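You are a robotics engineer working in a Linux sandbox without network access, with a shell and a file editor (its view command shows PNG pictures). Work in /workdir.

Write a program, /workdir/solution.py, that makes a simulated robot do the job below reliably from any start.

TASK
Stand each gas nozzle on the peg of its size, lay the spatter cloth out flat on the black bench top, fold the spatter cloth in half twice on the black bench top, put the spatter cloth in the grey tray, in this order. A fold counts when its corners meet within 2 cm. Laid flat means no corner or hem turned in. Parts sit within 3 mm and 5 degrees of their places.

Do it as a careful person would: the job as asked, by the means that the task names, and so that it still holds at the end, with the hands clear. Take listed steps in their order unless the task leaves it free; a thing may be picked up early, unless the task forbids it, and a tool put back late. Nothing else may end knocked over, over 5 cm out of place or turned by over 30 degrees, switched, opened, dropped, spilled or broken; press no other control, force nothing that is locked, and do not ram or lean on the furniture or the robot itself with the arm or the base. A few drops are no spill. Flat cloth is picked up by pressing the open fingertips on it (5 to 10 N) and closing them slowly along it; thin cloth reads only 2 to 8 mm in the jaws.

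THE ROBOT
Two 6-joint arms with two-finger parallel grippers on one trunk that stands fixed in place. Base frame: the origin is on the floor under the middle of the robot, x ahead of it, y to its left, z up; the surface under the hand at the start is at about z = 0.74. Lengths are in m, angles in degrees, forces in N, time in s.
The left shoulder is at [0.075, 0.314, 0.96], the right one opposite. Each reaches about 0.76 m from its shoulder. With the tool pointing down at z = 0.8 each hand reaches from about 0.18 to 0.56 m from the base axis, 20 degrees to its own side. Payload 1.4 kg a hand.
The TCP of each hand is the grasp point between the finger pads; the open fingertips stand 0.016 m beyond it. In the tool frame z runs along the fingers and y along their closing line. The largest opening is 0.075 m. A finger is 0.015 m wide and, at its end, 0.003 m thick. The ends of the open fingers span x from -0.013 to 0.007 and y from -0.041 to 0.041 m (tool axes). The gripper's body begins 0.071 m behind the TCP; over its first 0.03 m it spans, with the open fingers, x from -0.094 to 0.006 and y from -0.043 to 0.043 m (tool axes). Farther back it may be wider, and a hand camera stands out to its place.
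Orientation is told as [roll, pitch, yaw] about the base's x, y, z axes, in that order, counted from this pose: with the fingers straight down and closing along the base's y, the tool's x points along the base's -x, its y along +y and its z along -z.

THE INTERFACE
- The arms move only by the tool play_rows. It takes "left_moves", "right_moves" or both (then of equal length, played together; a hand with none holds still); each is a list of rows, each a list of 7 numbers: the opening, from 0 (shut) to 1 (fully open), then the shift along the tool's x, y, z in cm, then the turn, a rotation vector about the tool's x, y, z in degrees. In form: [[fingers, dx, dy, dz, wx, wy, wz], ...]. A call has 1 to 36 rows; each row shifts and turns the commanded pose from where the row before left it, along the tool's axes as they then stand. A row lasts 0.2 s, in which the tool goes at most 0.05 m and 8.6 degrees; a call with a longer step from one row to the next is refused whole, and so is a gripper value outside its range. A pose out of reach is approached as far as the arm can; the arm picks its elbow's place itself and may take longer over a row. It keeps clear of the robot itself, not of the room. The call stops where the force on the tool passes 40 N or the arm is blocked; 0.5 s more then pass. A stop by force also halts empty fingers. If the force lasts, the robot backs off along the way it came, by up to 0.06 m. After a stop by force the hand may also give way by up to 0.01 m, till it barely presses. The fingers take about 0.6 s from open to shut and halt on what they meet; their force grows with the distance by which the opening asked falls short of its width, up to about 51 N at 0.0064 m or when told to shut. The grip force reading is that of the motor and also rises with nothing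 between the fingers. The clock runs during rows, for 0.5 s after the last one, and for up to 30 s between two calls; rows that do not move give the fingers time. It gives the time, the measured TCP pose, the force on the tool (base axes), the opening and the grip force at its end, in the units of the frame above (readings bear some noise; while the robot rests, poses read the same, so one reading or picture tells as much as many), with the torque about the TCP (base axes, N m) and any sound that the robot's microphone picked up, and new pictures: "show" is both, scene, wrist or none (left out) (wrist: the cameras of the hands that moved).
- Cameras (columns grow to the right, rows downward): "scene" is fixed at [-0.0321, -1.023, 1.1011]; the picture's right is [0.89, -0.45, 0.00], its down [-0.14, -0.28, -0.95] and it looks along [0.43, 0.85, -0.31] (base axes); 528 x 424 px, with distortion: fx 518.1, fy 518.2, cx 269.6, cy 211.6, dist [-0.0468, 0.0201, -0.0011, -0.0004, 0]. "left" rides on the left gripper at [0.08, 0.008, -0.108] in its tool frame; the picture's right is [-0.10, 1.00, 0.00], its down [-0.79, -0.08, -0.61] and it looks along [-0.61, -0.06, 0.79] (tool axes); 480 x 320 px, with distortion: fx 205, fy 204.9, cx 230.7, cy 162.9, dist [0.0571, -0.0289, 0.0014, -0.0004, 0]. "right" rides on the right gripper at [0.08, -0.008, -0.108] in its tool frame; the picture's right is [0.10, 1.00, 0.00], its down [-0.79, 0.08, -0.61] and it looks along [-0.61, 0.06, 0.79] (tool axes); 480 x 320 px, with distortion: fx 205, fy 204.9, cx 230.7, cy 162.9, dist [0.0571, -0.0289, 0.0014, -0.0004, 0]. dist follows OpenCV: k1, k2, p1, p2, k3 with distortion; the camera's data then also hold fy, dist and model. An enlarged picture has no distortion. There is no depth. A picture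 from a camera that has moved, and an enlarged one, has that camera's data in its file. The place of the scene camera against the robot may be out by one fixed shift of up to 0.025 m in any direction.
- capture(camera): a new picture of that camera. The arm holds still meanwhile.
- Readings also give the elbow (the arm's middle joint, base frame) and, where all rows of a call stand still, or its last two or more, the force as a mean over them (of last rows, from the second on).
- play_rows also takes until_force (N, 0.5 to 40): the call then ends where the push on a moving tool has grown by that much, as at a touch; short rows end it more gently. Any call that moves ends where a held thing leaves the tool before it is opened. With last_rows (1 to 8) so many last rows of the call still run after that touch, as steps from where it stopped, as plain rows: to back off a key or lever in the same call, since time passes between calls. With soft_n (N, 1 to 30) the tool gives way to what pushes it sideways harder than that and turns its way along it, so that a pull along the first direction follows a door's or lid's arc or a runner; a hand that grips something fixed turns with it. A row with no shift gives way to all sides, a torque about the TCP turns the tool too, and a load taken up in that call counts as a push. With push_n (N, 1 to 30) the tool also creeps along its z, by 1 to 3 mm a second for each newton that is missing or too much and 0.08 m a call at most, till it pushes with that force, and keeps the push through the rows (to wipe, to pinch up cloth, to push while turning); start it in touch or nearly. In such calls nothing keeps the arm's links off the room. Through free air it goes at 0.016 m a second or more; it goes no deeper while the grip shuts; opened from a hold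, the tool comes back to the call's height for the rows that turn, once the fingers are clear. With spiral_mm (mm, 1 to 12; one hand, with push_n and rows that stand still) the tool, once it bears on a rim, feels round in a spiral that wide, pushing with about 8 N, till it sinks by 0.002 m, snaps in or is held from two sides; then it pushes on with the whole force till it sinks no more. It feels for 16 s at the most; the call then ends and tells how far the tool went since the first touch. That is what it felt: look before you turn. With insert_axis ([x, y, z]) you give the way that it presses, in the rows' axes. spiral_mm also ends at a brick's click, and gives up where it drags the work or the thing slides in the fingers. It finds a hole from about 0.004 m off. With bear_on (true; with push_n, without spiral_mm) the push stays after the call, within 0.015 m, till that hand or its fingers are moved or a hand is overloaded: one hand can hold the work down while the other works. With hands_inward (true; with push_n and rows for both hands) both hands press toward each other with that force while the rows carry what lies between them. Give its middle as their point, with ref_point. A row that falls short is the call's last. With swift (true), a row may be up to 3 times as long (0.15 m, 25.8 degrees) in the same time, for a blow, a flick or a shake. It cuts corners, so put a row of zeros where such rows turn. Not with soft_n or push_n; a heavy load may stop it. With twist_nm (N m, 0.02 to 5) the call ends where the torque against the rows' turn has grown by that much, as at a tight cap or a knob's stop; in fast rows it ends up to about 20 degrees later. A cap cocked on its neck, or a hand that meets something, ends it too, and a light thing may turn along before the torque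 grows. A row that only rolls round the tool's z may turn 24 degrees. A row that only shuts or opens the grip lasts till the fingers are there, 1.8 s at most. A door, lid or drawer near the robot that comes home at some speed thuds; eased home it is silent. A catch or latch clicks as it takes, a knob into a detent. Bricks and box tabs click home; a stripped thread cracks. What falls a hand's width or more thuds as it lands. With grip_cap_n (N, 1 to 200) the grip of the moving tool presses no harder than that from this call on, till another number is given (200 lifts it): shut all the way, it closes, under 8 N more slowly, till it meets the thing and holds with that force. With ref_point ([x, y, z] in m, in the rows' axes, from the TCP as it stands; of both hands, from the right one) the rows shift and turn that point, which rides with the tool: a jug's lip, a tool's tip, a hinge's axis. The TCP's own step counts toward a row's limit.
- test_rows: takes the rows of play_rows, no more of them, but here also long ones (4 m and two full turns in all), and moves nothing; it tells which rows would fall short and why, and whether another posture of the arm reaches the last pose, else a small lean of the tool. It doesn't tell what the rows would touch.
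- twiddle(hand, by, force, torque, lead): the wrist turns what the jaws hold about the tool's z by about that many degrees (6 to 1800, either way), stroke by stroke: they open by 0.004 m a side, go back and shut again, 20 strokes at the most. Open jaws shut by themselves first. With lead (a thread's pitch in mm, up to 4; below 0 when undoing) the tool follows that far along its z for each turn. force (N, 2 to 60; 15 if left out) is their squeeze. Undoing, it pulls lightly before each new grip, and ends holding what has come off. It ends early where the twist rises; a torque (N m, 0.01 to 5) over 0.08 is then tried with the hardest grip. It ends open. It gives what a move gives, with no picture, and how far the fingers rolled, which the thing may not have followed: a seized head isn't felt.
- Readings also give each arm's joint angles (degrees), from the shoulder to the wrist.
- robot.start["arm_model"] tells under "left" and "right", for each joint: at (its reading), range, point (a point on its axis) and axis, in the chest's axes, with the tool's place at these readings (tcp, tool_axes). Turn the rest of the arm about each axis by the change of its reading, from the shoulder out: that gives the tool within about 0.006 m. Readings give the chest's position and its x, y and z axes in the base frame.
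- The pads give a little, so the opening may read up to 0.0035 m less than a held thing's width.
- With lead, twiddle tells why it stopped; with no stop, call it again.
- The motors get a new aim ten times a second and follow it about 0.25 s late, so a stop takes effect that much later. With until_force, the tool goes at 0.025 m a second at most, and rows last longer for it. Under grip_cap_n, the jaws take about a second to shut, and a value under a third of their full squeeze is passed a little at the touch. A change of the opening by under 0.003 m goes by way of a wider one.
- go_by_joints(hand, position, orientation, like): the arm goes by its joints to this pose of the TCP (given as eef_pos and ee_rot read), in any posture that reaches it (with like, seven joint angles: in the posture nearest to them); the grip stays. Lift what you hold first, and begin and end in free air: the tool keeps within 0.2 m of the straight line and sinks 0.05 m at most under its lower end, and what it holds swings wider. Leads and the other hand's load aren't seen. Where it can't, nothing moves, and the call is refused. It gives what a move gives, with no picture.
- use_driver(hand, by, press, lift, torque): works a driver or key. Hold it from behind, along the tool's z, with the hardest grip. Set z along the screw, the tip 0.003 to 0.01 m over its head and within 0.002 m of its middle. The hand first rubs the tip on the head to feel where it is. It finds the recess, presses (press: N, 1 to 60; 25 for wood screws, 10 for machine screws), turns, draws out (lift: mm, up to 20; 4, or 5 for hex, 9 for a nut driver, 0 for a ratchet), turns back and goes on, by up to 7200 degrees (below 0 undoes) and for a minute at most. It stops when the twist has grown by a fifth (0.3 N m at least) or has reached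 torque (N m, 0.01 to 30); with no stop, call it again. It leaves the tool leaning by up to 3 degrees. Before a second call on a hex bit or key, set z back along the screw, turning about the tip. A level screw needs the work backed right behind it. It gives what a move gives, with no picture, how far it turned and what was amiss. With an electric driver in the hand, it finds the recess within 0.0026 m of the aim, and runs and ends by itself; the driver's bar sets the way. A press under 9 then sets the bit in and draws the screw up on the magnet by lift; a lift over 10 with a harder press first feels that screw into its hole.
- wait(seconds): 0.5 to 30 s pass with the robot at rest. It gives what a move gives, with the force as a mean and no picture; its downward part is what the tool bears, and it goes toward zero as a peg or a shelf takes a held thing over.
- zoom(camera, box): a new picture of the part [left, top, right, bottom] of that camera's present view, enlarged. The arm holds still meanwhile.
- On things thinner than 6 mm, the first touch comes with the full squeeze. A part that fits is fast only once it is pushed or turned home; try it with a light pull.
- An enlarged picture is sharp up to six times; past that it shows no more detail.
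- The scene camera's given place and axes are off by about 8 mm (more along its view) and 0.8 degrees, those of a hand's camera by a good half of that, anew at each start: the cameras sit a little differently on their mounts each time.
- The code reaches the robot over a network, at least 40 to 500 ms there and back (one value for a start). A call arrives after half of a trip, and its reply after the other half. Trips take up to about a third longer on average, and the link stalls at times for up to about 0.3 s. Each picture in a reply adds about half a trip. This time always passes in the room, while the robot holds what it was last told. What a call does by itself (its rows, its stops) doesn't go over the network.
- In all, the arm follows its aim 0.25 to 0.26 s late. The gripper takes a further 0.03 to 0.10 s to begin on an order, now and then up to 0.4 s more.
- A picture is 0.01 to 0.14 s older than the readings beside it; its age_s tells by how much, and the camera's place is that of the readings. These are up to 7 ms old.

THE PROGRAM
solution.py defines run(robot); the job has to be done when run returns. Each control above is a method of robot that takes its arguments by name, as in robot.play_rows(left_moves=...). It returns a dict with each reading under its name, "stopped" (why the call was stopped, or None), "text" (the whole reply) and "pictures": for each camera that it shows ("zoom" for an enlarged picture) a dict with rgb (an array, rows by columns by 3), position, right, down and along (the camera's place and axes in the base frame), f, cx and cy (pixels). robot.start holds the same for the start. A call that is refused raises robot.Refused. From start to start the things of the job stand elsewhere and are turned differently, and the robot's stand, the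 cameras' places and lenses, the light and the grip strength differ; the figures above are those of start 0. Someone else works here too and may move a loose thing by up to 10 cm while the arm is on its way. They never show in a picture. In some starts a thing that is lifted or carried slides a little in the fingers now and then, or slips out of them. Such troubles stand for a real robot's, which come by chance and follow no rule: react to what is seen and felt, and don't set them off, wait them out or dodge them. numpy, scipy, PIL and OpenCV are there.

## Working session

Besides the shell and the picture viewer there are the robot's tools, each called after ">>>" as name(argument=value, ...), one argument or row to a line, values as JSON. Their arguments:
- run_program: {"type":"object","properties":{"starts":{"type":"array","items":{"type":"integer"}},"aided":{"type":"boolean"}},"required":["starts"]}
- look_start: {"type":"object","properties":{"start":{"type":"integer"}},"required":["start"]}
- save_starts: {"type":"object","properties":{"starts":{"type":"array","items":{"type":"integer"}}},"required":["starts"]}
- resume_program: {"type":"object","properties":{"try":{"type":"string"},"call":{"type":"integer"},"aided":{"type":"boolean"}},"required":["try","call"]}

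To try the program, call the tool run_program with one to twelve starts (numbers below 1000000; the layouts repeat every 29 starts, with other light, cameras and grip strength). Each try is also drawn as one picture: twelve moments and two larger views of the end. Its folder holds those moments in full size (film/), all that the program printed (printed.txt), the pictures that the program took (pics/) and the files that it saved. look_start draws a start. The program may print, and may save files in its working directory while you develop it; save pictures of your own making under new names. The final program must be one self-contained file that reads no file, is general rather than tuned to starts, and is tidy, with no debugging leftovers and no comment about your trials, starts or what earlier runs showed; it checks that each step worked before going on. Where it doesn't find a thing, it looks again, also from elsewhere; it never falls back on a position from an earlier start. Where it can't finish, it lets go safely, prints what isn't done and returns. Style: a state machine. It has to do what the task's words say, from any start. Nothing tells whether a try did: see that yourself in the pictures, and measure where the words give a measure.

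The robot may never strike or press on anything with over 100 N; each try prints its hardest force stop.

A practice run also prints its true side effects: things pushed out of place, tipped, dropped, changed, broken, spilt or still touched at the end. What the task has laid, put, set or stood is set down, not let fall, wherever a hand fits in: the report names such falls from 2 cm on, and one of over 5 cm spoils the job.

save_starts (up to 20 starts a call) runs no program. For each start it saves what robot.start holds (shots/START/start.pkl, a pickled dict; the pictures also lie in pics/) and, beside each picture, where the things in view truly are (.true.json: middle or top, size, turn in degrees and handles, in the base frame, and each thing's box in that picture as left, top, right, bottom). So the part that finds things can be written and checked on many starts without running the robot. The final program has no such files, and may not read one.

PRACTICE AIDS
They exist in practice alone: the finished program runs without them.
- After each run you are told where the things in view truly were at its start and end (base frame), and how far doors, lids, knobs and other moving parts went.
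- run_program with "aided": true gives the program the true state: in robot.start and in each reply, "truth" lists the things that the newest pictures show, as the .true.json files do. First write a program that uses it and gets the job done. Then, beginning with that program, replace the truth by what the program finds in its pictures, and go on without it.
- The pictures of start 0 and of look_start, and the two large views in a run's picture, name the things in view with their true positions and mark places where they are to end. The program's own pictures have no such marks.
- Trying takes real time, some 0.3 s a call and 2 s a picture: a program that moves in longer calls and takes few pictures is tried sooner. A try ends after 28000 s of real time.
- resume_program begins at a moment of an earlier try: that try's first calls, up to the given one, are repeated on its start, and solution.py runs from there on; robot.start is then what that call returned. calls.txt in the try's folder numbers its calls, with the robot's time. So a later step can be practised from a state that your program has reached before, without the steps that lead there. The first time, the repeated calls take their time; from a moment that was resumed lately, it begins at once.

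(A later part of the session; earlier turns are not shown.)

```bash
cd /workdir; cat src/30_arm.py src/50_survey.py
```

```text
# ---------------------------------------------------------------- arms

class Chain:
    """The kinematics of one arm."""

    def __init__(self, model, chest):
        self.moving = [k for k, axis in enumerate(model['axis']) if length(axis) > 0.5]
        self.rest = np.radians(model['at'])[self.moving]
        self.low, self.high = np.radians(model['range'])[self.moving].T
        self.points = np.array(model['point'])[self.moving] + chest
        self.axes = np.array([unit(model['axis'][k]) for k in self.moving])
        self.tcp = np.array(model['tcp']) + chest
        self.tool = Rotation.from_matrix(np.array(model['tool_axes']).T).as_matrix()
        self.shoulder = self.points[0]

    def forward(self, joints):
        R, t, axes, points = np.eye(3), np.zeros(3), [], []
        for axis, point, angle in zip(self.axes, self.points, joints - self.rest):
            axes.append(R @ axis)
            points.append(R @ point + t)
            step = turn(axis * angle)
            R, t = R @ step, t + R @ (point - step @ point)
        p = R @ self.tcp + t
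        return p, R @ self.tool, np.vstack([np.cross(axes, p - np.array(points)).T, np.array(axes).T])

    def solve(self, p, R):
        """Joint angles for this pose and whether they reach it."""
        azimuth = heading(p - self.shoulder)
        swing = np.radians([azimuth, azimuth - heading(np.cross(R[:, 1], UP))])
        joints = np.radians([0.0, 30.0, 90.0, 50.0, 90.0, 0.0])
        joints[0] = swing[0] * self.axes[0, 2]
        joints[5] = swing[1] * self.axes[0, 2]
        previous = np.inf
        for count in range(25):
            now, axes, jacobian = self.forward(joints)
            error = np.r_[p - now, 0.2 * cv2.Rodrigues(R @ axes.T)[0].ravel()]
            if length(error) < 5e-4 or (count > 5 and length(error) > 0.97 * previous):
                break
            previous = length(error)
            jacobian[3:] *= 0.2
            step = np.linalg.solve(jacobian.T @ jacobian + 2e-5 * np.eye(6), jacobian.T @ error)
            joints = np.clip(joints + step * min(1.0, 0.5 / np.abs(step).max()), self.low, self.high)
        return joints, length(error) < 5e-4


def tips_at(place, height, R):
    """The TCP pose that puts the fingertips this high over a place on the bench."""
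    return at(place, BENCH + height) - R[:, 2] * TIP, R


def clear_of_stand(eye, place):
    """Whether the robot's stand leaves the view of this place on the bench free."""
    share = (STAND[1] - BENCH) / max(eye[2] - BENCH, 0.01)
    return place[0] + (eye[0] - place[0]) * share > STAND[0]


def rolling_axis(R):
    """The level axis about which a turn raises one fingertip against the other."""
    return unit(np.cross(R[:, 1], UP))


def row_count(shift, swing, step):
    return int(max(1, np.ceil(length(shift) / step), np.ceil(np.degrees(length(swing)) / 7.5)))


class Arm:
    """One arm with its camera. Poses are the true ones, as far as they are known."""

    SIGMA = np.r_[[0.02] * 6, [0.004] * 3, [0.025] * 3, [0.001] * 3, [0.012] * 3]
    STIFFNESS = np.array([80.0, 80.0, 80.0, 10.0, 10.0, 10.0])  # of the joints, N m per radian

    def __init__(self, link, name):
        start = link.robot.start
        self.link, self.name = link, name
        self.side = 1 if name == 'left' else -1
        self.chain = Chain(link.model[name], np.array(start['chest position']))
        self.grip = min(1.0, self.width / FULL_OPENING)
        self.offsets = np.zeros(len(self.SIGMA))  # of the joints, in base axes, in tool axes
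        self.shift = np.zeros(3)  # of the fingers against the camera
        self.roll = 0.0  # at which both fingertips last bore alike
        p, R = self.reading()
        self.lens = View(link.picture(name))
        self.mount_p, self.mount_R = R.T @ (self.lens.p - p), R.T @ self.lens.R

    def value(self, key):
        return self.link.reading[f'{self.name}_{key}']

    @property
    def width(self):
        return self.value('gripper_width')

    def reading(self):
        return np.array(self.value('eef_pos')), from_angles(*self.value('ee_rot'))

    def joints(self):
        return np.radians(self.value('joint angles'))[self.chain.moving]

    def error_basis(self, joints):
        _, R, jacobian = self.chain.forward(joints)
        return np.hstack([jacobian, np.eye(6), np.kron(np.eye(2), R)])

    def pose(self):
        p, R = self.reading()
        error = self.error_basis(self.joints()) @ self.offsets
        return p + error[:3], turn(error[3:]) @ R

    def as_read(self, p, R):
        error = self.error_basis(self.chain.solve(p, R)[0]) @ self.offsets
        return p - error[:3], turn(-error[3:]) @ R

    def reaches(self, p, R):
        """Whether the pose lies in reach with some room to every limit."""
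        chain = self.chain
        joints, solved = chain.solve(np.asarray(p, float), R)
        if solved:
            joints, solved = chain.solve(*self.as_read(p, R))
        room = np.minimum(joints - chain.low, chain.high - joints).min()
        return solved and room > np.radians(4) and joints[2] > np.radians(36)

    def tips(self):
        p, R = self.pose()
        return p + R[:, 2] * TIP

    def camera(self):
        p, R = self.pose()
        return p + R @ (self.mount_p - self.shift)

    def yielding(self, force):
        """The change of the command that makes the tool press down where it stands."""
        jacobian = self.chain.forward(self.joints())[2]
        return -force * (jacobian / self.STIFFNESS) @ jacobian[2]

    def tip_moment(self):
        """The torque that tells which fingertip bears more."""
        R = self.pose()[1]
        moment = np.array(self.value('moment')) - np.cross(R[:, 2] * TIP, self.value('ft_force'))
        return float(moment @ rolling_axis(R))

    def rows(self, path, step=0.04, counts=None):
        """Rows through the poses (p, R, grip) of a path; counts fixes the rows of each leg."""
        rows, (p, R) = [], self.reading()
        for leg, (goal_p, goal_R, grip) in enumerate(path):
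            goal_p, goal_R = self.as_read(np.asarray(goal_p, float), goal_R)
            swing = turn_vector(R.T @ goal_R)
            number = counts[leg] if counts else row_count(goal_p - p, swing, step)
            for k in range(number):
                shift = (R @ turn(swing * k / number)).T @ (goal_p - p) * 100 / number
                rows.append([grip, *shift, *np.degrees(swing / number)])
            p, R = goal_p, goal_R
        return rows

    def play(self, rows, **options):
        return self.link.play({self: rows}, **options)

    def move(self, p, R=None, grip=None, step=0.04, within=0.012, tries=3):
        """Goes straight to a pose, and on until it is there; tells whether it got there."""
        R = self.pose()[1] if R is None else R
        grip = self.grip if grip is None else grip
        for _ in range(tries):
            self.play(self.rows([(p, R, grip)], step))
            now_p, now_R = self.pose()
            if length(now_p - p) < within and length(turn_vector(now_R.T @ R)) < 0.02 + 3 * within:
                return True
        return False

    def travel(self, p, R, grip=None, height=0.87):
        """Goes to a pose in free air, by way of a safe height."""
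        grip = self.grip if grip is None else grip
        now_p, now_R = self.pose()
        path = []
        if now_p[2] < height - 0.015:
            path.append((at(now_p, height), now_R, self.grip))
        if now_p[0] < 0.27 and abs(now_p[1]) < 0.3 and length((p - now_p)[:2]) > 0.1:
            path.append(([0.29, now_p[1], max(height, now_p[2])], now_R, self.grip))
        start_yaw, end_yaw = (heading(np.cross(axes[:, 1], UP)) for axes in (now_R, R))
        if abs(start_yaw - end_yaw) > 120:
            middle = at((now_p + p) / 2, max(height, (now_p[2] + p[2]) / 2))
            path.append((middle, pointing((start_yaw + end_yaw) / 2, 10), grip))
        if p[2] < height - 0.015:
            path.append((at(p, height), R, grip))
        self.play(self.rows(path + [(p, R, grip)], 0.045))
        return length(self.pose()[0] - p) < 0.012 or self.move(p, R, grip, tries=2)

    def set_grip(self, opening, **options):
        return self.play([[opening / FULL_OPENING, 0, 0, 0, 0, 0, 0]], **options)

    def park(self):
        place = at(self.chain.shoulder + [0.17, 0.15 * self.side, 0], 0.96)
        if length(self.pose()[0] - place) > 0.03:
            self.travel(place, pointing(25 * self.side), 1.0, height=0.9)

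    def leaning(self, p, R, lean):
        """The axes R leant away from the shoulder, which lengthens the reach."""
        outward = unit(at(p - self.chain.shoulder, 0))
        return turn(np.cross(outward, UP) * np.radians(lean)) @ R

    def eased(self, p, R):
        """The pose leant about its fingertips as little as the reach asks."""
        tips = p + R[:, 2] * TIP
        for lean in range(0, 61, 3):
            axes = self.leaning(tips, R, lean)
            if self.reaches(tips - axes[:, 2] * TIP, axes):
                return tips - axes[:, 2] * TIP, axes
        return p, R

    def viewpoint(self, target, distance, yaw, lowest=0.86):
        """A pose in reach from which the camera sees the target above the fingers."""
        sight = self.mount_p + self.mount_R @ unit([0.0, -0.42, 1.0]) * distance
        options = [(lean, off) for lean in (0, 8, 16, 24, 32, 40, 48, -10)
                   for off in (0, 15, -15, 30, -30, 50, -50)]
        for lean, off in sorted(options, key=lambda o: abs(o[0]) + 0.6 * abs(o[1])):
            R = self.leaning(target, pointing(yaw + off), lean)
            p = target - R @ sight
            p = at(p, max(p[2], lowest))
            if self.reaches(p, R):
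                return p, R
        return None

    def look_at(self, target, distance, yaw):
        pose = self.viewpoint(target, distance, yaw)
        if pose is None:
            return None
        self.travel(*pose, grip=1.0)
        return self.look()

    def tilt_for(self, place, height, yaw, least=0):
        """The least forward tilt with which the fingertips reach this high over the place."""
        for tilt in range(least, 81, 5):
            if self.reaches(*tips_at(place, height, pointing(yaw, tilt))):
                return tilt
        raise Trouble(f'the {self.name} hand does not reach the cloth')

    def tilted(self, place, yaw, least=0):
        """The least tilted axes with a level closing line for work at a place on the bench."""
        return pointing(yaw, max(self.tilt_for(place, height, yaw, least) for height in (0.0, 0.08)))

    def stretched(self, place, height, R):
        """The pose with the fingertips over the place, leant as far as the reach asks."""
        for lean in range(0, 81, 4):
            pose = tips_at(place, height, self.leaning(at(place, 0), R, lean))
            if self.reaches(*pose):
                return pose
        raise Trouble(f'the {self.name} hand does not reach far enough')

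    def look_from(self, p, yaw, grip=1.0):
        self.travel(*self.stretched(p, p[2] - BENCH - TIP, pointing(yaw)), grip=grip)
        return self.look()

    def look(self, around=None, margin=0.0):
        """A picture, enlarged to the given points if there are any."""
        box = None
        if around is not None:
            lens = copy.copy(self.lens)
            lens.p, lens.R = self.camera(), self.pose()[1] @ self.mount_R
            pixels = np.clip(lens.pixels(around), 0, lens.size)
            pad = 2 * margin * lens.f / max(0.08, lens.local(around)[:, 2].mean())
            size = lens.size * np.clip(((np.ptp(pixels, axis=0) + pad) / lens.size).max(), 0.2, 0.9)
            corner = np.clip((pixels.min(0) + pixels.max(0) - size) / 2, 0, lens.size - size)
            box = [int(value) for value in (*corner, *(corner + size))]
        view = View(self.link.picture(self.name, box))
        view.read_R = view.R @ self.mount_R.T
        view.read_p = view.p - view.read_R @ self.mount_p
        view.arm, view.basis, view.opening = self, self.error_basis(self.joints()), self.width
        return self.placed(view)

    def placed(self, view):
        """The view with its camera where it is now believed to have been."""
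        error = view.basis @ self.offsets
        view.tool_p, view.tool_R = view.read_p + error[:3], turn(error[3:]) @ view.read_R
        view.p = view.tool_p + view.tool_R @ (self.mount_p - self.shift)
        view.R = view.tool_R @ self.mount_R
        view.hidden = np.zeros_like(view.hidden)
        for body in gripper_bodies(view.opening):
            view.hide(body @ view.tool_R.T + view.tool_p)
        return view

    def find_fingers(self, views):
        """Measures how the camera sits on its mount from views with the fingers open."""
        light = np.mean([view.light for view in views], axis=0)
        shift, share = finger_shift(views[0], light, self.mount_R.T, -self.mount_R.T @ self.mount_p,
                                    views[0].opening)
        if share > 0.6:
            self.shift = shift
        return share > 0.6


class Link:
    """The calls to the robot and its latest readings."""

    def __init__(self, robot):
        self.robot, self.reading = robot, robot.start
        self.model = robot.start['arm_model']

    def picture(self, camera, box=None):
        if box is None:
            return self.robot.capture(camera=camera)['pictures'][camera]
        return self.robot.zoom(camera=camera, box=box)['pictures']['zoom']

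    def play(self, moves, **options):
        """Plays the rows of one or both arms; tells why they were stopped, if they were."""
        for first in range(0, len(next(iter(moves.values()))), 36):
            part = {arm: [[float(value) for value in row] for row in rows[first:first + 36]]
                    for arm, rows in moves.items()}
            self.reading = self.robot.play_rows(
                **{f'{arm.name}_moves': rows for arm, rows in part.items()}, **options)
            for arm, rows in part.items():
                arm.grip = rows[-1][0]
            if self.reading['stopped']:
                return self.reading['stopped']
        return None

    def wait(self, seconds):
        self.reading = self.robot.wait(seconds=seconds)


class Calibration:
    """Estimates the strip's place and both arms' offsets from all views of the strip."""

    LOOSENESS = np.diag(np.r_[[0.0012] * 3, [0.004] * 3] ** 2)

    def __init__(self, arms, strip):
        self.arms, self.first, self.strip = arms, strip, strip
        self.equations = []

    def add(self, view, fit):
        self.add_all([(view, fit)])

    def add_all(self, sightings):
        """Takes in fits of the strip to views that their arms have just placed."""
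        self.equations += [self.equation(view, fit) for view, fit in sightings]
        sigma = np.r_[Arm.SIGMA, Arm.SIGMA, 0.05, 0.05, 0.2]
        matrix = np.diag(sigma ** -2) + sum(a.T @ w @ a for a, w, _ in self.equations)
        state = np.linalg.solve(matrix, sum(a.T @ w @ b for a, w, b in self.equations))
        for arm, offsets in zip(self.arms, state[:-3].reshape(2, -1)):
            arm.offsets = offsets
        self.strip = Strip(*(self.first.pose + state[-3:]))

    def equation(self, view, fit):
        arm, count = view.arm, len(Arm.SIGMA)
        to_tool = lever(view.tool_p - view.p)
        from_tool = np.linalg.inv(to_tool)
        information = from_tool.T @ fit.information @ from_tool
        information = np.linalg.solve(np.eye(6) + information @ self.LOOSENESS, information)
        sliding = lever(view.tool_p - self.strip.p)[:, [0, 1, 5]]
        row = np.zeros((6, 2 * count + 3))
        row[:, count * self.arms.index(arm):][:, :count] = view.basis
        row[:, -3:] = -sliding
        seen = (to_tool @ fit.x + view.basis @ arm.offsets
                - sliding @ (self.strip.pose - self.first.pose))
        return row, information, seen


# ---------------------------------------------------------------- the survey

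class Survey:
    """Finds the peg strip and learns from it how the hands lie against their readings."""

    FIRST_LOOKS = [(0.33, 0.22, 75), (0.33, 0.40, -75), (0.33, 0.05, 75), (0.40, 0.30, 0),
                   (0.25, 0.45, 0), (0.30, -0.05, 0)]
    # along and across the strip, the camera's distance, the hand's yaw
    LEFT_LOOKS = [(0.0, 0.06, 0.3, 70), (-0.03, 0.08, 0.27, -75), (0.05, 0.0, 0.24, -10),
                  (-0.08, -0.02, 0.22, -40)]
    # the hand's place against the strip's near end, its height and its yaw
    RIGHT_LOOKS = [(0.08, -0.2, 0.93, 75), (0.02, -0.13, 0.86, 20), (0.12, -0.1, 0.88, 45),
                   (0.04, -0.17, 0.92, -30)]

    def __init__(self, left, right):
        self.left, self.right = left, right
        self.calibration, self.views = None, []

    @property
    def strip(self):
        return self.calibration.strip

    def make(self):
        self.right.park()
        self.views = [self.find_strip()]
        for x, y, distance, yaw in self.LEFT_LOOKS:
            self.take(self.left.look_at(self.strip.point(x, y), distance, yaw))
        self.left.park()
        for x, y, z, yaw in self.RIGHT_LOOKS:
            p = at(self.strip.point(-PLATE[0] / 2) + [x, y, 0], z)
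            self.take(self.right.look_from(p, yaw))
        return self.refine()

    def find_strip(self):
        for x, y, yaw in self.FIRST_LOOKS:
            view = self.left.look_from([x, y, 0.97], yaw)
            rough = spot_strip(view)
            if rough is None:
                continue
            ways = [Strip(*rough.pose[:2], rough.pose[2] + half) for half in (0, np.pi)]
            fit, strip = max(((way.search(view, (0.012, 0.04)), way) for way in ways),
                             key=lambda pair: pair[0].hits)
            if fit.share > 0.5 and fit.hits > 60:
                self.calibration = Calibration([self.left, self.right], strip)
                self.calibration.add(view, fit)
                return view
        raise Trouble('the peg strip is not to be seen')

    def take(self, view):
        if view is not None:
            self.views.append(view)
            self.learn(view, (0.008, 0.04))

    def learn(self, view, sigma):
        fit = self.strip.search(view.arm.placed(view), sigma)
        if fit.share > 0.5 and fit.hits > 40:
            self.calibration.add(view, fit)
            return True
        return False

    def refine(self):
        """Goes through all views again with the cameras' mounts measured."""
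        arms = [self.left, self.right]
        for arm in arms:
            arm.find_fingers([view for view in self.views if view.arm is arm])
        self.calibration = Calibration(arms, self.strip)
        found = [self.strip.search(view.arm.placed(view), (0.006, 0.02)) for view in self.views]
        good = [(view, fit) for view, fit in zip(self.views, found)
                if fit.share > 0.5 and fit.hits > 40]
        self.calibration.add_all(good)
        return all(sum(view.arm is arm for view, _ in good) >= 2 for arm in arms)
```

```bash
cd /workdir; cat src/60_nozzles.py; cat dev/y4.py; cat dev/y.sh dev/ylib.py dev/ycl.py dev/hook.py
```

```text
# ---------------------------------------------------------------- standing the nozzles

def nozzle_grasp(size, foot, R):
    """The TCP that holds the round foot of an upright nozzle just behind the fingertips."""
    height = nozzle_height(size) / 4 + 0.005 * length(R[:2, 2])
    return foot + UP * height - R[:, 2] * (TIP - 0.006)


def nozzle_opening(size, room):
    return 2 * (nozzle_radius(size) + room)


class NozzleWork:
    """Finds the nozzles and stands them on their pegs with one hand."""

    # along and across the strip, the hand's yaw
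    LOOKS = [(-0.09, 0.15, 0), (0.07, 0.17, 60), (0.04, 0.15, -60), (-0.16, 0.26, 45),
             (0.0, 0.33, 60), (0.0, -0.08, -50), (-0.2, 0.02, 0)]
    HOVER = 0.075

    def __init__(self, arm, strip, room):
        self.arm, self.strip, self.room = arm, strip, room
        self.loose, self.seated = {}, set()

    def search(self):
        """Looks round until every nozzle is accounted for."""
        self.loose = {}
        for x, y, yaw in self.LOOKS:
            view = self.arm.look_at(self.strip.point(x, y), 0.3, yaw)
            if view is None:
                continue
            self.room.add(view)
            clearance = self.room.clearances(low_things=False)
            for spot in brown_spots(view):
                known = any(length((spot - other.p)[:2]) < 0.025 for other in self.loose.values())
                if not known and not self.strip.covers(spot) and clearance([spot])[0] > -0.01:
                    nozzle = self.identify(spot)
                    if nozzle is not None and nozzle.size not in self.seated:
                        self.loose[nozzle.size] = nozzle
            if len(self.loose) + len(self.seated) == len(SIZES):
                break

    def identify(self, place, margin=0.04):
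        """The nozzle that an enlarged picture shows near this place, or None."""
        view = self.arm.look([at(place, BENCH + 0.02)], margin)
        spots = [spot for spot in brown_spots(view) if length((spot - place)[:2]) < 0.025]
        if not spots:
            return None
        nozzle = standing_nozzle(view, min(spots, key=lambda spot: length((spot - place)[:2])))
        return nozzle if nozzle.fits else None

    def best_yaw(self, size, foot, tilt, room, liked, clearance):
        """The yaw that keeps the hand clearest of other things there, with that clearance."""
        others = [(other.size, other.p) for other in self.loose.values() if other.size != size]
        others += [(other, self.strip.seat(other)) for other in self.seated]
        body = gripper_points(nozzle_opening(size, room))
        outward, options = heading(foot - self.arm.chain.shoulder), []
        for yaw in outward + np.arange(-100, 101, 10):
            R = pointing(yaw, tilt)
            points = body @ R.T + nozzle_grasp(size, foot, R)
            gaps = [0.012, (clearance(points) + 0.2 * (points[:, 2] - BENCH)).min() - 0.01]
            for other, p in others:
                beside = np.linalg.norm((points - p)[:, :2], axis=1) - nozzle_radius(other)
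                gaps.append(np.maximum(beside, points[:, 2] - p[2] - nozzle_height(other)).min())
            if foot[2] < BENCH + PLATE[2] / 2:
                beside = np.abs((points - self.strip.p) @ self.strip.R) - PLATE * [0.5, 0.5, 1]
                gaps.append(beside.max(1).min())
            options.append((min(gaps) - abs(yaw - liked) * 3e-5, yaw))
        for gap, yaw in sorted(options, reverse=True):
            R = pointing(yaw, tilt)
            p = nozzle_grasp(size, foot, R)
            if self.arm.reaches(p, R) and self.arm.reaches(p + UP * self.HOVER, R):
                return gap, yaw
        return -np.inf, outward

    def plan(self, nozzle):
        """The worth of the best way to move this nozzle, and the hand's axes at both ends."""
        clearance = self.room.clearances(low_things=False)
        seat, plans = self.strip.seat(nozzle.size), []
        for tilt in (0, 10, 20, 28, 35, 41, 46, 49):
            put_gap, put_yaw = self.best_yaw(nozzle.size, seat, tilt, 0.005, 0, clearance)
            if put_gap > -np.inf:
                gap, yaw = self.best_yaw(nozzle.size, nozzle.p, tilt, 0.008, put_yaw, clearance)
                plans.append((min(gap, put_gap, 0.008), pointing(yaw, tilt), pointing(put_yaw, tilt)))
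                if plans[-1][0] >= 0.008:
                    break
        return max(plans, key=lambda plan: plan[0])

    def choose(self):
        """The largest nozzle that can be taken freely, else the one with the most room."""
        options = []
        for size in sorted(self.loose, reverse=True):
            options.append((*self.plan(self.loose[size]), size))
            if options[-1][0] >= 0.008:
                break
        worth, take_R, put_R, size = max(options, key=lambda option: option[0])
        if worth < -0.01:
            raise Trouble('no nozzle can be taken')
        return size, take_R, put_R

    def take(self, size, R):
        """Picks the nozzle up; gives its foot and axis in the tool's axes."""
        arm, opening = self.arm, nozzle_opening(size, 0.008)
        nozzle = self.loose.pop(size)
        above = nozzle_grasp(size, nozzle.p, R) + UP * self.HOVER
        arm.travel(above, R, opening / FULL_OPENING, height=0.84)
        for height in (0.03, 0.0):
            nozzle = self.identify(nozzle.p, 0.03)
            if nozzle is None or nozzle.size != size:
                raise Trouble(f'the {size} mm nozzle is not where it was')
            goal = nozzle_grasp(size, nozzle.p, R) + UP * height
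            arm.move(goal + UP * 0.003, R, step=0.012, tries=1)
        arm.move(goal, R, step=0.005, within=0.002)
        p, R = arm.pose()
        arm.set_grip(0.0, grip_cap_n=self.GRIP)
        if abs(arm.width - 2 * nozzle_radius(size) + 0.001) > 0.003:
            self.release(size)
            raise Trouble(f'the {size} mm nozzle is not in the fingers')
        foot = R.T @ (nozzle.p - p) * [1, 0, 1]
        arm.move(p + UP * self.HOVER, R, step=0.02, tries=1)
        return foot, unit(R.T @ UP * [1, 0, 1])

    GRIP = 200

    def holds(self, size):
        if self.arm.width < 2 * nozzle_radius(size) - 0.008:
            raise Trouble(f'the {size} mm nozzle has slipped out')

    def aim(self, size, foot, axis):
        """The pose that seats the held nozzle, from pictures of the peg and of the fingers."""
        arm = self.arm
        view = arm.look()
        fit = self.strip.fit(view, (0.002, 0.008), (6, 4, 3, 2))
        change = fit.x if fit.share > 0.4 and fit.hits > 30 else np.zeros(6)
        back = turn(change[3:]).T
        top = self.strip.seat(size) + UP * PEG_HEIGHT
        top = view.p + back @ (top - view.p - change[:3])
        p, R = view.tool_p, view.tool_R
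        view = arm.look([p + R @ (foot + axis * 0.015)], 0.028)
        held = Nozzle(view, size, p + R @ foot, R @ axis, [0.001, 0.001, 0.003, 0.03, 0.03, 0.001],
                      (20, 12, 7, 4, 2.5))
        self.seen = fit, held, R.T @ (held.p - p) - foot
        if held.fits:
            foot, axis = R.T @ (held.p - p), R.T @ held.axis
        R = turn(np.cross(R @ axis, back @ UP)) @ R
        return top - UP * PEG_HEIGHT - R @ foot, R

    def put(self, size, R, foot, axis):
        arm = self.arm
        home = self.strip.seat(size) - R @ foot
        arm.travel(home + UP * 0.065, R, height=0.84)
        for _ in range(3):
            self.holds(size)
            arm.move(home + UP * (PEG_HEIGHT + 0.018), R, step=0.015, within=0.004, tries=2)
            self.holds(size)
            home, R = self.aim(size, foot, axis)
            if self.insert(home, R):
                self.release(size)
                return
        self.release(size)
        raise Trouble(f'the {size} mm nozzle does not go on its peg')

    def insert(self, home, R):
        """Lowers the nozzle over the peg; tells whether it went home."""
        arm = self.arm
        for height in (0.01, 0.005, 0.003, 0.003, 0.003, 0.003, 0.003):
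            arm.move(home + UP * (PEG_HEIGHT + height), R, step=0.005, tries=1)
            if height < 0.004 and length((arm.pose()[0] - home)[:2]) < 0.0007:
                break
        for height in (0.009, 0.0, -0.002):
            arm.move(home + UP * height, R, step=0.003, tries=1)
        if (arm.pose()[0] - home)[2] > 0.006:
            arm.play([[0.0, *STILL]] * 3, push_n=10, spiral_mm=4,
                     insert_axis=[float(value) for value in R.T @ -UP])
        return (arm.pose()[0] - home)[2] < 0.006

    def release(self, size):
        grip = nozzle_opening(size, 0.005) / FULL_OPENING
        p, R = self.arm.pose()
        self.arm.set_grip(grip * FULL_OPENING)
        self.arm.move(p + UP * 0.065, R, step=0.015, tries=1)

    def sits(self, size):
        """Whether an enlarged picture shows the right nozzle down on this peg."""
        seat = self.strip.seat(size)
        view = self.arm.look([seat + UP * 0.02], 0.035)
        nozzle = standing_nozzle(view, seat, seat[2], [size])
        self.sat = nozzle
        return nozzle.fits and length(nozzle.p - seat) < 0.006

    def move_one(self):
        size, take_R, put_R = self.choose()
        self.put(size, put_R, *self.take(size, take_R))
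        if not self.sits(size):
            raise Trouble(f'the {size} mm nozzle is not seen on its peg')
        self.seated.add(size)
SEED = 0
def creep(arm, v):
    R = arm.reading()[1]; arm.play([[0.0, *(R.T @ np.array(v) * 100), 0, 0, 0]])
NAMES = dict(zip(SIZES, 'ten thirteen sixteen nineteen twenty-two twenty-five'.split()))
def true_off(N, size):
    y.L.look(); T = y.spy.pics[-1]['truth']
    t = [t for t in T if t['name'].startswith(NAMES[size] + ' millimetre gas')]
    if not t: return None
    t = t[0]; c = np.array(t.get('centre', t.get('middle')))
    return m1(c - N.strip.seat(size) - UP * nozzle_height(size) / 2), t.get('tilt')
def insert(N, home, R, size, off):
    arm = y.L; top = home + UP * PEG_HEIGHT + off; n0 = y.spy.n
    E = lambda: top - arm.pose()[0]
    arm.move(top + UP * .01, R, step=.004, tries=1)
    for k in range(12):
        e = E(); dz = np.clip(e[2] + .0025, -.002, .001)
        if length(e[:2]) < .0007 and dz > -.001: break
        creep(arm, at(np.clip(.55 * e, -.002, .002), dz))
    log('   above', m1(-E()), true_off(N, size)); s = f'a{k}'
    z0, sent = arm.pose()[0][2], 0.0
    lag = lambda: arm.pose()[0][2] - z0 + sent
    for k in range(12):
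        creep(arm, at(.5 * E(), -.0015)); sent += .0015
        if lag() > .004 or E()[2] > .006: break
    t = true_off(N, size); log('   touch', m1(-E()), t, m1(lag())); s += f' e{m1(-E())} T{t}'
    if E()[2] < .006:
        zc = arm.pose()[0][2]
        pts = [np.zeros(2)] + [direction(a) * .0015 for a in range(0, 360, 60)] + [direction(a) * .003 for a in range(0, 360, 30)]
        for i, q in enumerate(pts):
            for _ in range(3):
                e = E()[:2] + q
                if length(e) < .0006 and _: break
                dz = -.001 if arm.value('ft_force')[2] < 3 else .0007 if arm.value('ft_force')[2] > 7 else 0
                creep(arm, at(np.clip(.7 * e, -.0015, .0015), dz))
                if arm.pose()[0][2] < zc - .003: break
            log('   pt', i, m1(q), m1(-E()), true_off(N, size) if size in (25, 13) else '')
            if arm.pose()[0][2] < zc - .003: break
        s += f' pt{i}'
    for k in range(8):
        z = arm.pose()[0][2]; creep(arm, [0, 0, -.003])
        if arm.value('ft_force')[2] > 8 and z - arm.pose()[0][2] < .001: break
    t = true_off(N, size); log('   end', m1(arm.pose()[0] - home), t)
    both(size, f't{round(np.degrees(np.arccos(-R[2,2])))}', s.replace(', ', ','), f'z{m1(arm.pose()[0] - home)[2]} Tz{t and t[0][2]} c{y.spy.n - n0}')
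    return (arm.pose()[0] - home)[2] < .007
def put(N, size, R, foot, axis):
    arm = N.arm; home = N.strip.seat(size) - R @ foot
    arm.travel(home + UP * 0.065, R, height=0.84)
    for k in range(2):
        N.holds(size)
        arm.move(home + UP * (PEG_HEIGHT + 0.018), R, step=0.012, within=0.004, tries=2); N.holds(size)
        home, R = N.aim(size, foot, axis)
        if insert(N, home, R, size, np.zeros(3)): break
    N.release(size)
def nozzles2(y):
    NozzleWork.put = put
    N = NozzleWork(y.L, y.strip, y.room); y.R.park(); N.search()
    for _ in range(7):
        if len(N.seated) == 6: break
        try:
            if not N.loose: N.search()
            if not N.loose: break
            N.move_one()
        except Trouble as t:
            both(f"#{y.spy.n}", 'TROUBLE', t); N.search()
    y.L.park()
def go(y):
    y.calibrate(); nozzles2(y)
#!/bin/bash
# y.sh experiment.py : lib + hook + ylib + experiment
cd /workdir; python - <<P > /tmp/model.py
import pickle; print('MODEL =',repr(pickle.load(open('shots/0/start.pkl','rb'))['arm_model']))
P
cat src/[1-8]*.py dev/hook.py /tmp/model.py dev/ylib.py $1 > solution.py; python -m py_compile solution.py

import glob, re
def mm(v): return (np.array(v, float) * 1000).round().astype(int).tolist()
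def m1(v): return (np.array(v, float) * 1000).round(1).tolist()
def wrap(cls, name, after=None, before=None):
    f = getattr(cls, name)
    def g(self, *a, **k):
        if before: before(self, *a, **k)
        r = f(self, *a, **k)
        if after: after(self, r, *a, **k)
        return r
    setattr(cls, name, g)
class Y:
    def __init__(s, robot):
        s.spy = Spy(robot); s.link = Link(s.spy)
        s.L, s.R = Arm(s.link, 'left'), Arm(s.link, 'right')
        s.k = int(re.findall(r'start(\d+)', os.getcwd())[-1])
    def calibrate(s):
        old = sorted(glob.glob(f'/workdir/runs/*_start{s.k}/cal.pkl'))
        if old:
            s.L.offsets, s.L.shift, s.R.offsets, s.R.shift, pose = pickle.load(open(old[-1], 'rb')); s.strip = Strip(*pose)
        else:
            v = Survey(s.L, s.R); v.make(); s.strip = v.strip
            pickle.dump((s.L.offsets, s.L.shift, s.R.offsets, s.R.shift, s.strip.pose), open('cal.pkl', 'wb'))
        s.room = Room(s.strip)
    def cloth(s, tag='', say=both):
        s.link.picture('scene'); c = s.spy.thing('spatter'); k = np.array(c['own_corners'])
        d = lambda i, j: mm(k[i, :2] - k[j, :2])
        if tag.startswith('f1'): t = f'gaps {d(0,3)} {d(1,2)}'
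        elif tag.startswith('f2'): t = f'max {max(mm([length(a-b) for a in k for b in k]))} 0-1 {d(0,1)} 3-2 {d(3,2)} 0-3 {d(0,3)} 1-2 {d(1,2)}'
        else: t = f'sides {mm([length(k[i] - k[i-3]) for i in range(4)])} c0 {mm(k[0]-[0,0,.74])}'
        say(f'#{s.spy.n}', tag, t, c['lies_open'], mm(c['top_z'] - .74)); log('   corners', mm(k))
        return k
def run(robot):
    global y
    y = Y(robot)
    try: go(y)
    except Trouble as t: both(f'#{y.spy.n} TROUBLE', t); log(traceback.format_exc())
    except Exception: both(traceback.format_exc()[-900:])
    y.spy.save(); both('real', round(time.time() - T0))
def pinch_note(h, r, goals, *a, **k):
    both(f'#{y.spy.n} pinch', [(arm.name[0], m1(arm.width)) for arm in h.arms])
    log('   tips off', [mm(arm.tips() - at(g[0], BENCH)) for arm, g in zip(h.arms, goals)])
wrap(Hands, 'pinch', pinch_note)
def nozzles(y):
    N = NozzleWork(y.L, y.strip, y.room); y.R.park(); st = {}
    def chosen(n, r): st['n'] = y.spy.n; st['t'] = f"{r[0]} t{round(np.degrees(np.arccos(-r[1][2,2])))} y{round(heading(rolling_axis(r[1])))},{round(heading(rolling_axis(r[2])))}"
    wrap(NozzleWork, 'choose', chosen)
    def aimed(n, r, size, *a): f, h, d = n.seen; st['t'] += f" w{m1(y.L.width - 2 * nozzle_radius(size))} cam{mm(f.x[:3])} {f.share:.1f} in{m1(d)} {h.share:.1f}"
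    wrap(NozzleWork, 'aim', aimed)
    def inserted(n, r, home, R): st['t'] += f" end{m1(y.L.pose()[0] - home)} F{y.L.value('ft_force')[2]} c{y.spy.n - st['m']}"
    wrap(NozzleWork, 'insert', inserted, lambda *a: st.update(m=y.spy.n))
    N.search(); both('found', sorted(N.loose), y.spy.n)
    for _ in range(8):
        if len(N.seated) == 6: break
        try:
            if not N.loose: N.search()
            if not N.loose: break
            N.move_one(); both(f"#{st['n']}", st['t'], f'{N.sat.share:.1f}')
        except Trouble as t:
            both(f"#{st['n']}", st['t'], 'TROUBLE', t); N.search()
    y.L.park()
def cloth(y, upto=9):
    W = ClothWork(y.L, y.R, y.room); y.L.park(); W.find_tray()
    for k in range(4):
        O = W.overview(); c = O.corners()
        if k: both('  seen', mm(W.sides(c)), mm([q.blunt for q in c]), W.is_flat(O))
        if W.is_flat(O) or k == 3: break
        W.lay_flat(O); y.cloth('laid')
    if upto < 1 or O.area < .9 * LONG * SHORT: return
    W.fold(c, W.FIRST_FOLD, SHORT, False); y.cloth('f1'); both('  used', mm(W.note['used']), 'moved', mm(np.subtract(W.note['far2'], W.note['far'])))
    c = W.overview().corners(); both('  seen', mm(W.sides(c)))
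    if upto < 2: return
    W.turn_round(c); y.cloth('f1 turned')
    c = W.overview().corners(); both('  seen', mm(W.sides(c)), mm(c[0].p), mm(c[3].p))
    W.fold(c, W.SECOND_FOLD, LONG, True); y.cloth('f2'); both('  moved', mm(np.subtract(W.note['far2'], W.note['far'])))
    c = W.packet(); both('  seen', mm(W.sides(c)))
    if W.line_up(c): y.cloth('f2 slid'); c = W.packet()
    W.put_in_tray(c); y.R.look(); y.R.park(); y.cloth('f2 tray')
def tsides(k): return np.array([length((k[i] - k[i-3])[:2]) for i in range(4)])
def short(k): return mm(tsides(k) - [LONG, SHORT] * 2)
def tflat(k): return min(short(k)) > -10
def cs(v): return str(v).replace(', ', ',')
def gaps(k):
    d = lambda i, j: cs(mm(k[i, :2] - k[j, :2]))
    return f'{d(0,3)}{d(1,2)}'
def gaps2(k):
    d = lambda i, j: cs(mm(k[i, :2] - k[j, :2]))
    return f'max {max(mm([length(a-b) for a in k for b in k]))} 0-1{d(0,1)} 3-2{d(3,2)} 0-3{d(0,3)} 1-2{d(1,2)} z{cs(mm(k[:,2]-.74))}'
def K(tag=''): return y.cloth(tag, log)
def pn(h, r, goals, *a, **k): y.pw = cs([m1(arm.width) for arm in h.arms]); y.pws.append(y.pw)
def setup(y):
    y.pws = []
    global both
    old = both
    def both(*a): (log if ' pinch' in str(a[0]) else old)(*a)
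    wrap(Hands, 'pinch', pn)
    y.calibrate(); W = ClothWork(y.L, y.R, y.room); y.L.park(); W.find_tray()
    def carried(w, r, hands, legs, *a):
        if legs[-1][0][0][2] > .99:
            k = K('hang'); y.hang = k, [a.tips() for a in hands.arms], [round(np.degrees(np.arccos(-a.pose()[1][2, 2]))) for a in hands.arms]
            log('  hang', mm(y.hang[1]), y.hang[2])
    wrap(ClothWork, 'carry', carried)
    def letting(h, *a):
        for arm in h.arms: arm.look([arm.tips()], .06)
        y.held = K('held')
    wrap(Hands, 'let_go', before=letting)
    return W
def flatten(W, passes=4):
    for n in range(passes):
        O = W.overview(); c = O.corners()
        if n and tflat(k): return c
        y.pws.clear()
        try:
            W.lay_flat(O); k0 = K('laid'); h, t, tl = y.hang
            s = f"#{y.spy.n} {''.join(y.pws)} hang{cs(mm([t[0][2]-h[3,2], t[1][2]-h[2,2]]))} dx{cs(mm([h[3,0]-t[0][0], h[2,0]-t[1][0]]))} t{tl[0]} laid{cs(short(k0))}"
            try: W.smooth()
            except Trouble as t: s += ' nosmooth'
            k = K('smoothed'); both(s, cs(short(k)), mm(y.spy.thing('spatter')['top_z'] - .74))
        except Trouble as t:
            both(f'#{y.spy.n} T', t); W.hands.let_go(); k = K()
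    return W.overview().corners()
def second(W, c):
    W.turn_round(c); k = K('turned'); both(f'#{y.spy.n} turned', gaps(k), mm(k[0]), mm(k[2]))
    c = W.overview().corners(); log('  seen', mm(W.sides(c)))
    y.pws.clear(); W.fold_second(c); k = K('f2'); h = y.hang[0]
    both(f'#{y.spy.n} f2', y.pws, 'imb', cs([v and round(v * 1000) for v in W.note]), 'hangz', cs(mm(h[:, 2] - .74)), gaps2(k))
    c = W.packet(k[0, :2] - [.11, .08]).corners(); log('  seen', mm(W.sides(c)))
    W.put_in_tray(c); y.R.look(); y.R.park(); both(f'#{y.spy.n} tray', y.pws[-1], gaps2(K()))


# ================================================================ dev hook
import pickle, time, sys, traceback, os
np.set_printoptions(precision=4, suppress=True, linewidth=200)
LOG = open('log.txt', 'w', buffering=1)
T0 = time.time()
MODEL = None
def log(*a): print(*a, file=LOG)
def both(*a): log(*a); print(*a, flush=True)
class Spy:
    def __init__(s, robot):
        s.robot, s.Refused = robot, robot.Refused
        s.start = dict(robot.start); s.n = 0; s.pics = []; s.last = s.start
        s.truth = {}; s.note(s.start)
        if 'arm_model' not in s.start:
            s.start['arm_model'] = MODEL
    def note(s, r):
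        for t in r.get('truth') or []:
            s.truth[t['name'] + (' floor' if t['name'] == 'grey tray' and 'top' in t else '')] = t
    def thing(s, n):
        for k, t in s.truth.items():
            if k.startswith(n): return t
    def __getattr__(s, name):
        f = getattr(s.robot, name)
        def call(**kw):
            r = f(**kw); s.n += 1; s.note(r)
            if 'time_s' in r: s.last = r
            opt = {k: (len(v) if k.endswith('moves') else v) for k, v in kw.items()}
            txt = ''
            if name in ('play_rows', 'wait', 'go_by_joints'):
                for h in ('left', 'right'):
                    if h + '_moves' in kw or name == 'wait' or kw.get('hand') == h:
                        txt += f" | {h[0]} {r[h+'_eef_pos']} {r[h+'_ee_rot']} F{r[h+'_ft_force']} w{r[h+'_gripper_width']} {r[h+'_finger_force']}"
                x = {k: v for k, v in r.items() if not k.startswith(('left_', 'right_', 'chest', 'time_s', 'text', 'truth', 'pictures')) and v and 'joints allow' not in k}
                if x: txt += f' {x}'
            log(f"#{s.n} t={s.last.get('time_s')} {name} {opt}{txt}")
            for cam, p in (r.get('pictures') or {}).items():
                s.pics.append(dict(p, n=s.n, cam=kw.get('camera', cam), box=kw.get('box'), truth=r.get('truth'),
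                                   state={k: v for k, v in s.last.items() if k not in ('pictures', 'text', 'arm_model', 'truth')}))
            return r
        return call
    def save(s):
        pickle.dump(s.pics, open('log.pkl', 'wb'))
def draw_strip(view, strip, name):
    im = cv2.resize(view.rgb, None, fx=2, fy=2, interpolation=cv2.INTER_CUBIC)
    for body in [PLATE_BODY] + PEG_HEADS:
        pts, _ = outline(view, body, view.R.T @ strip.R, view.R.T @ (strip.p - view.p), 4)
        if len(pts):
            for u in view.pixels(pts @ strip.R.T + strip.p): cv2.circle(im, tuple(int(a) for a in np.clip(u * 2 + .5, -9, 9999)), 1, (255, 0, 255), -1)
    im[cv2.resize(view.hidden, None, fx=2, fy=2) > 0] //= 2
    cv2.imwrite(name, im[..., ::-1])
```

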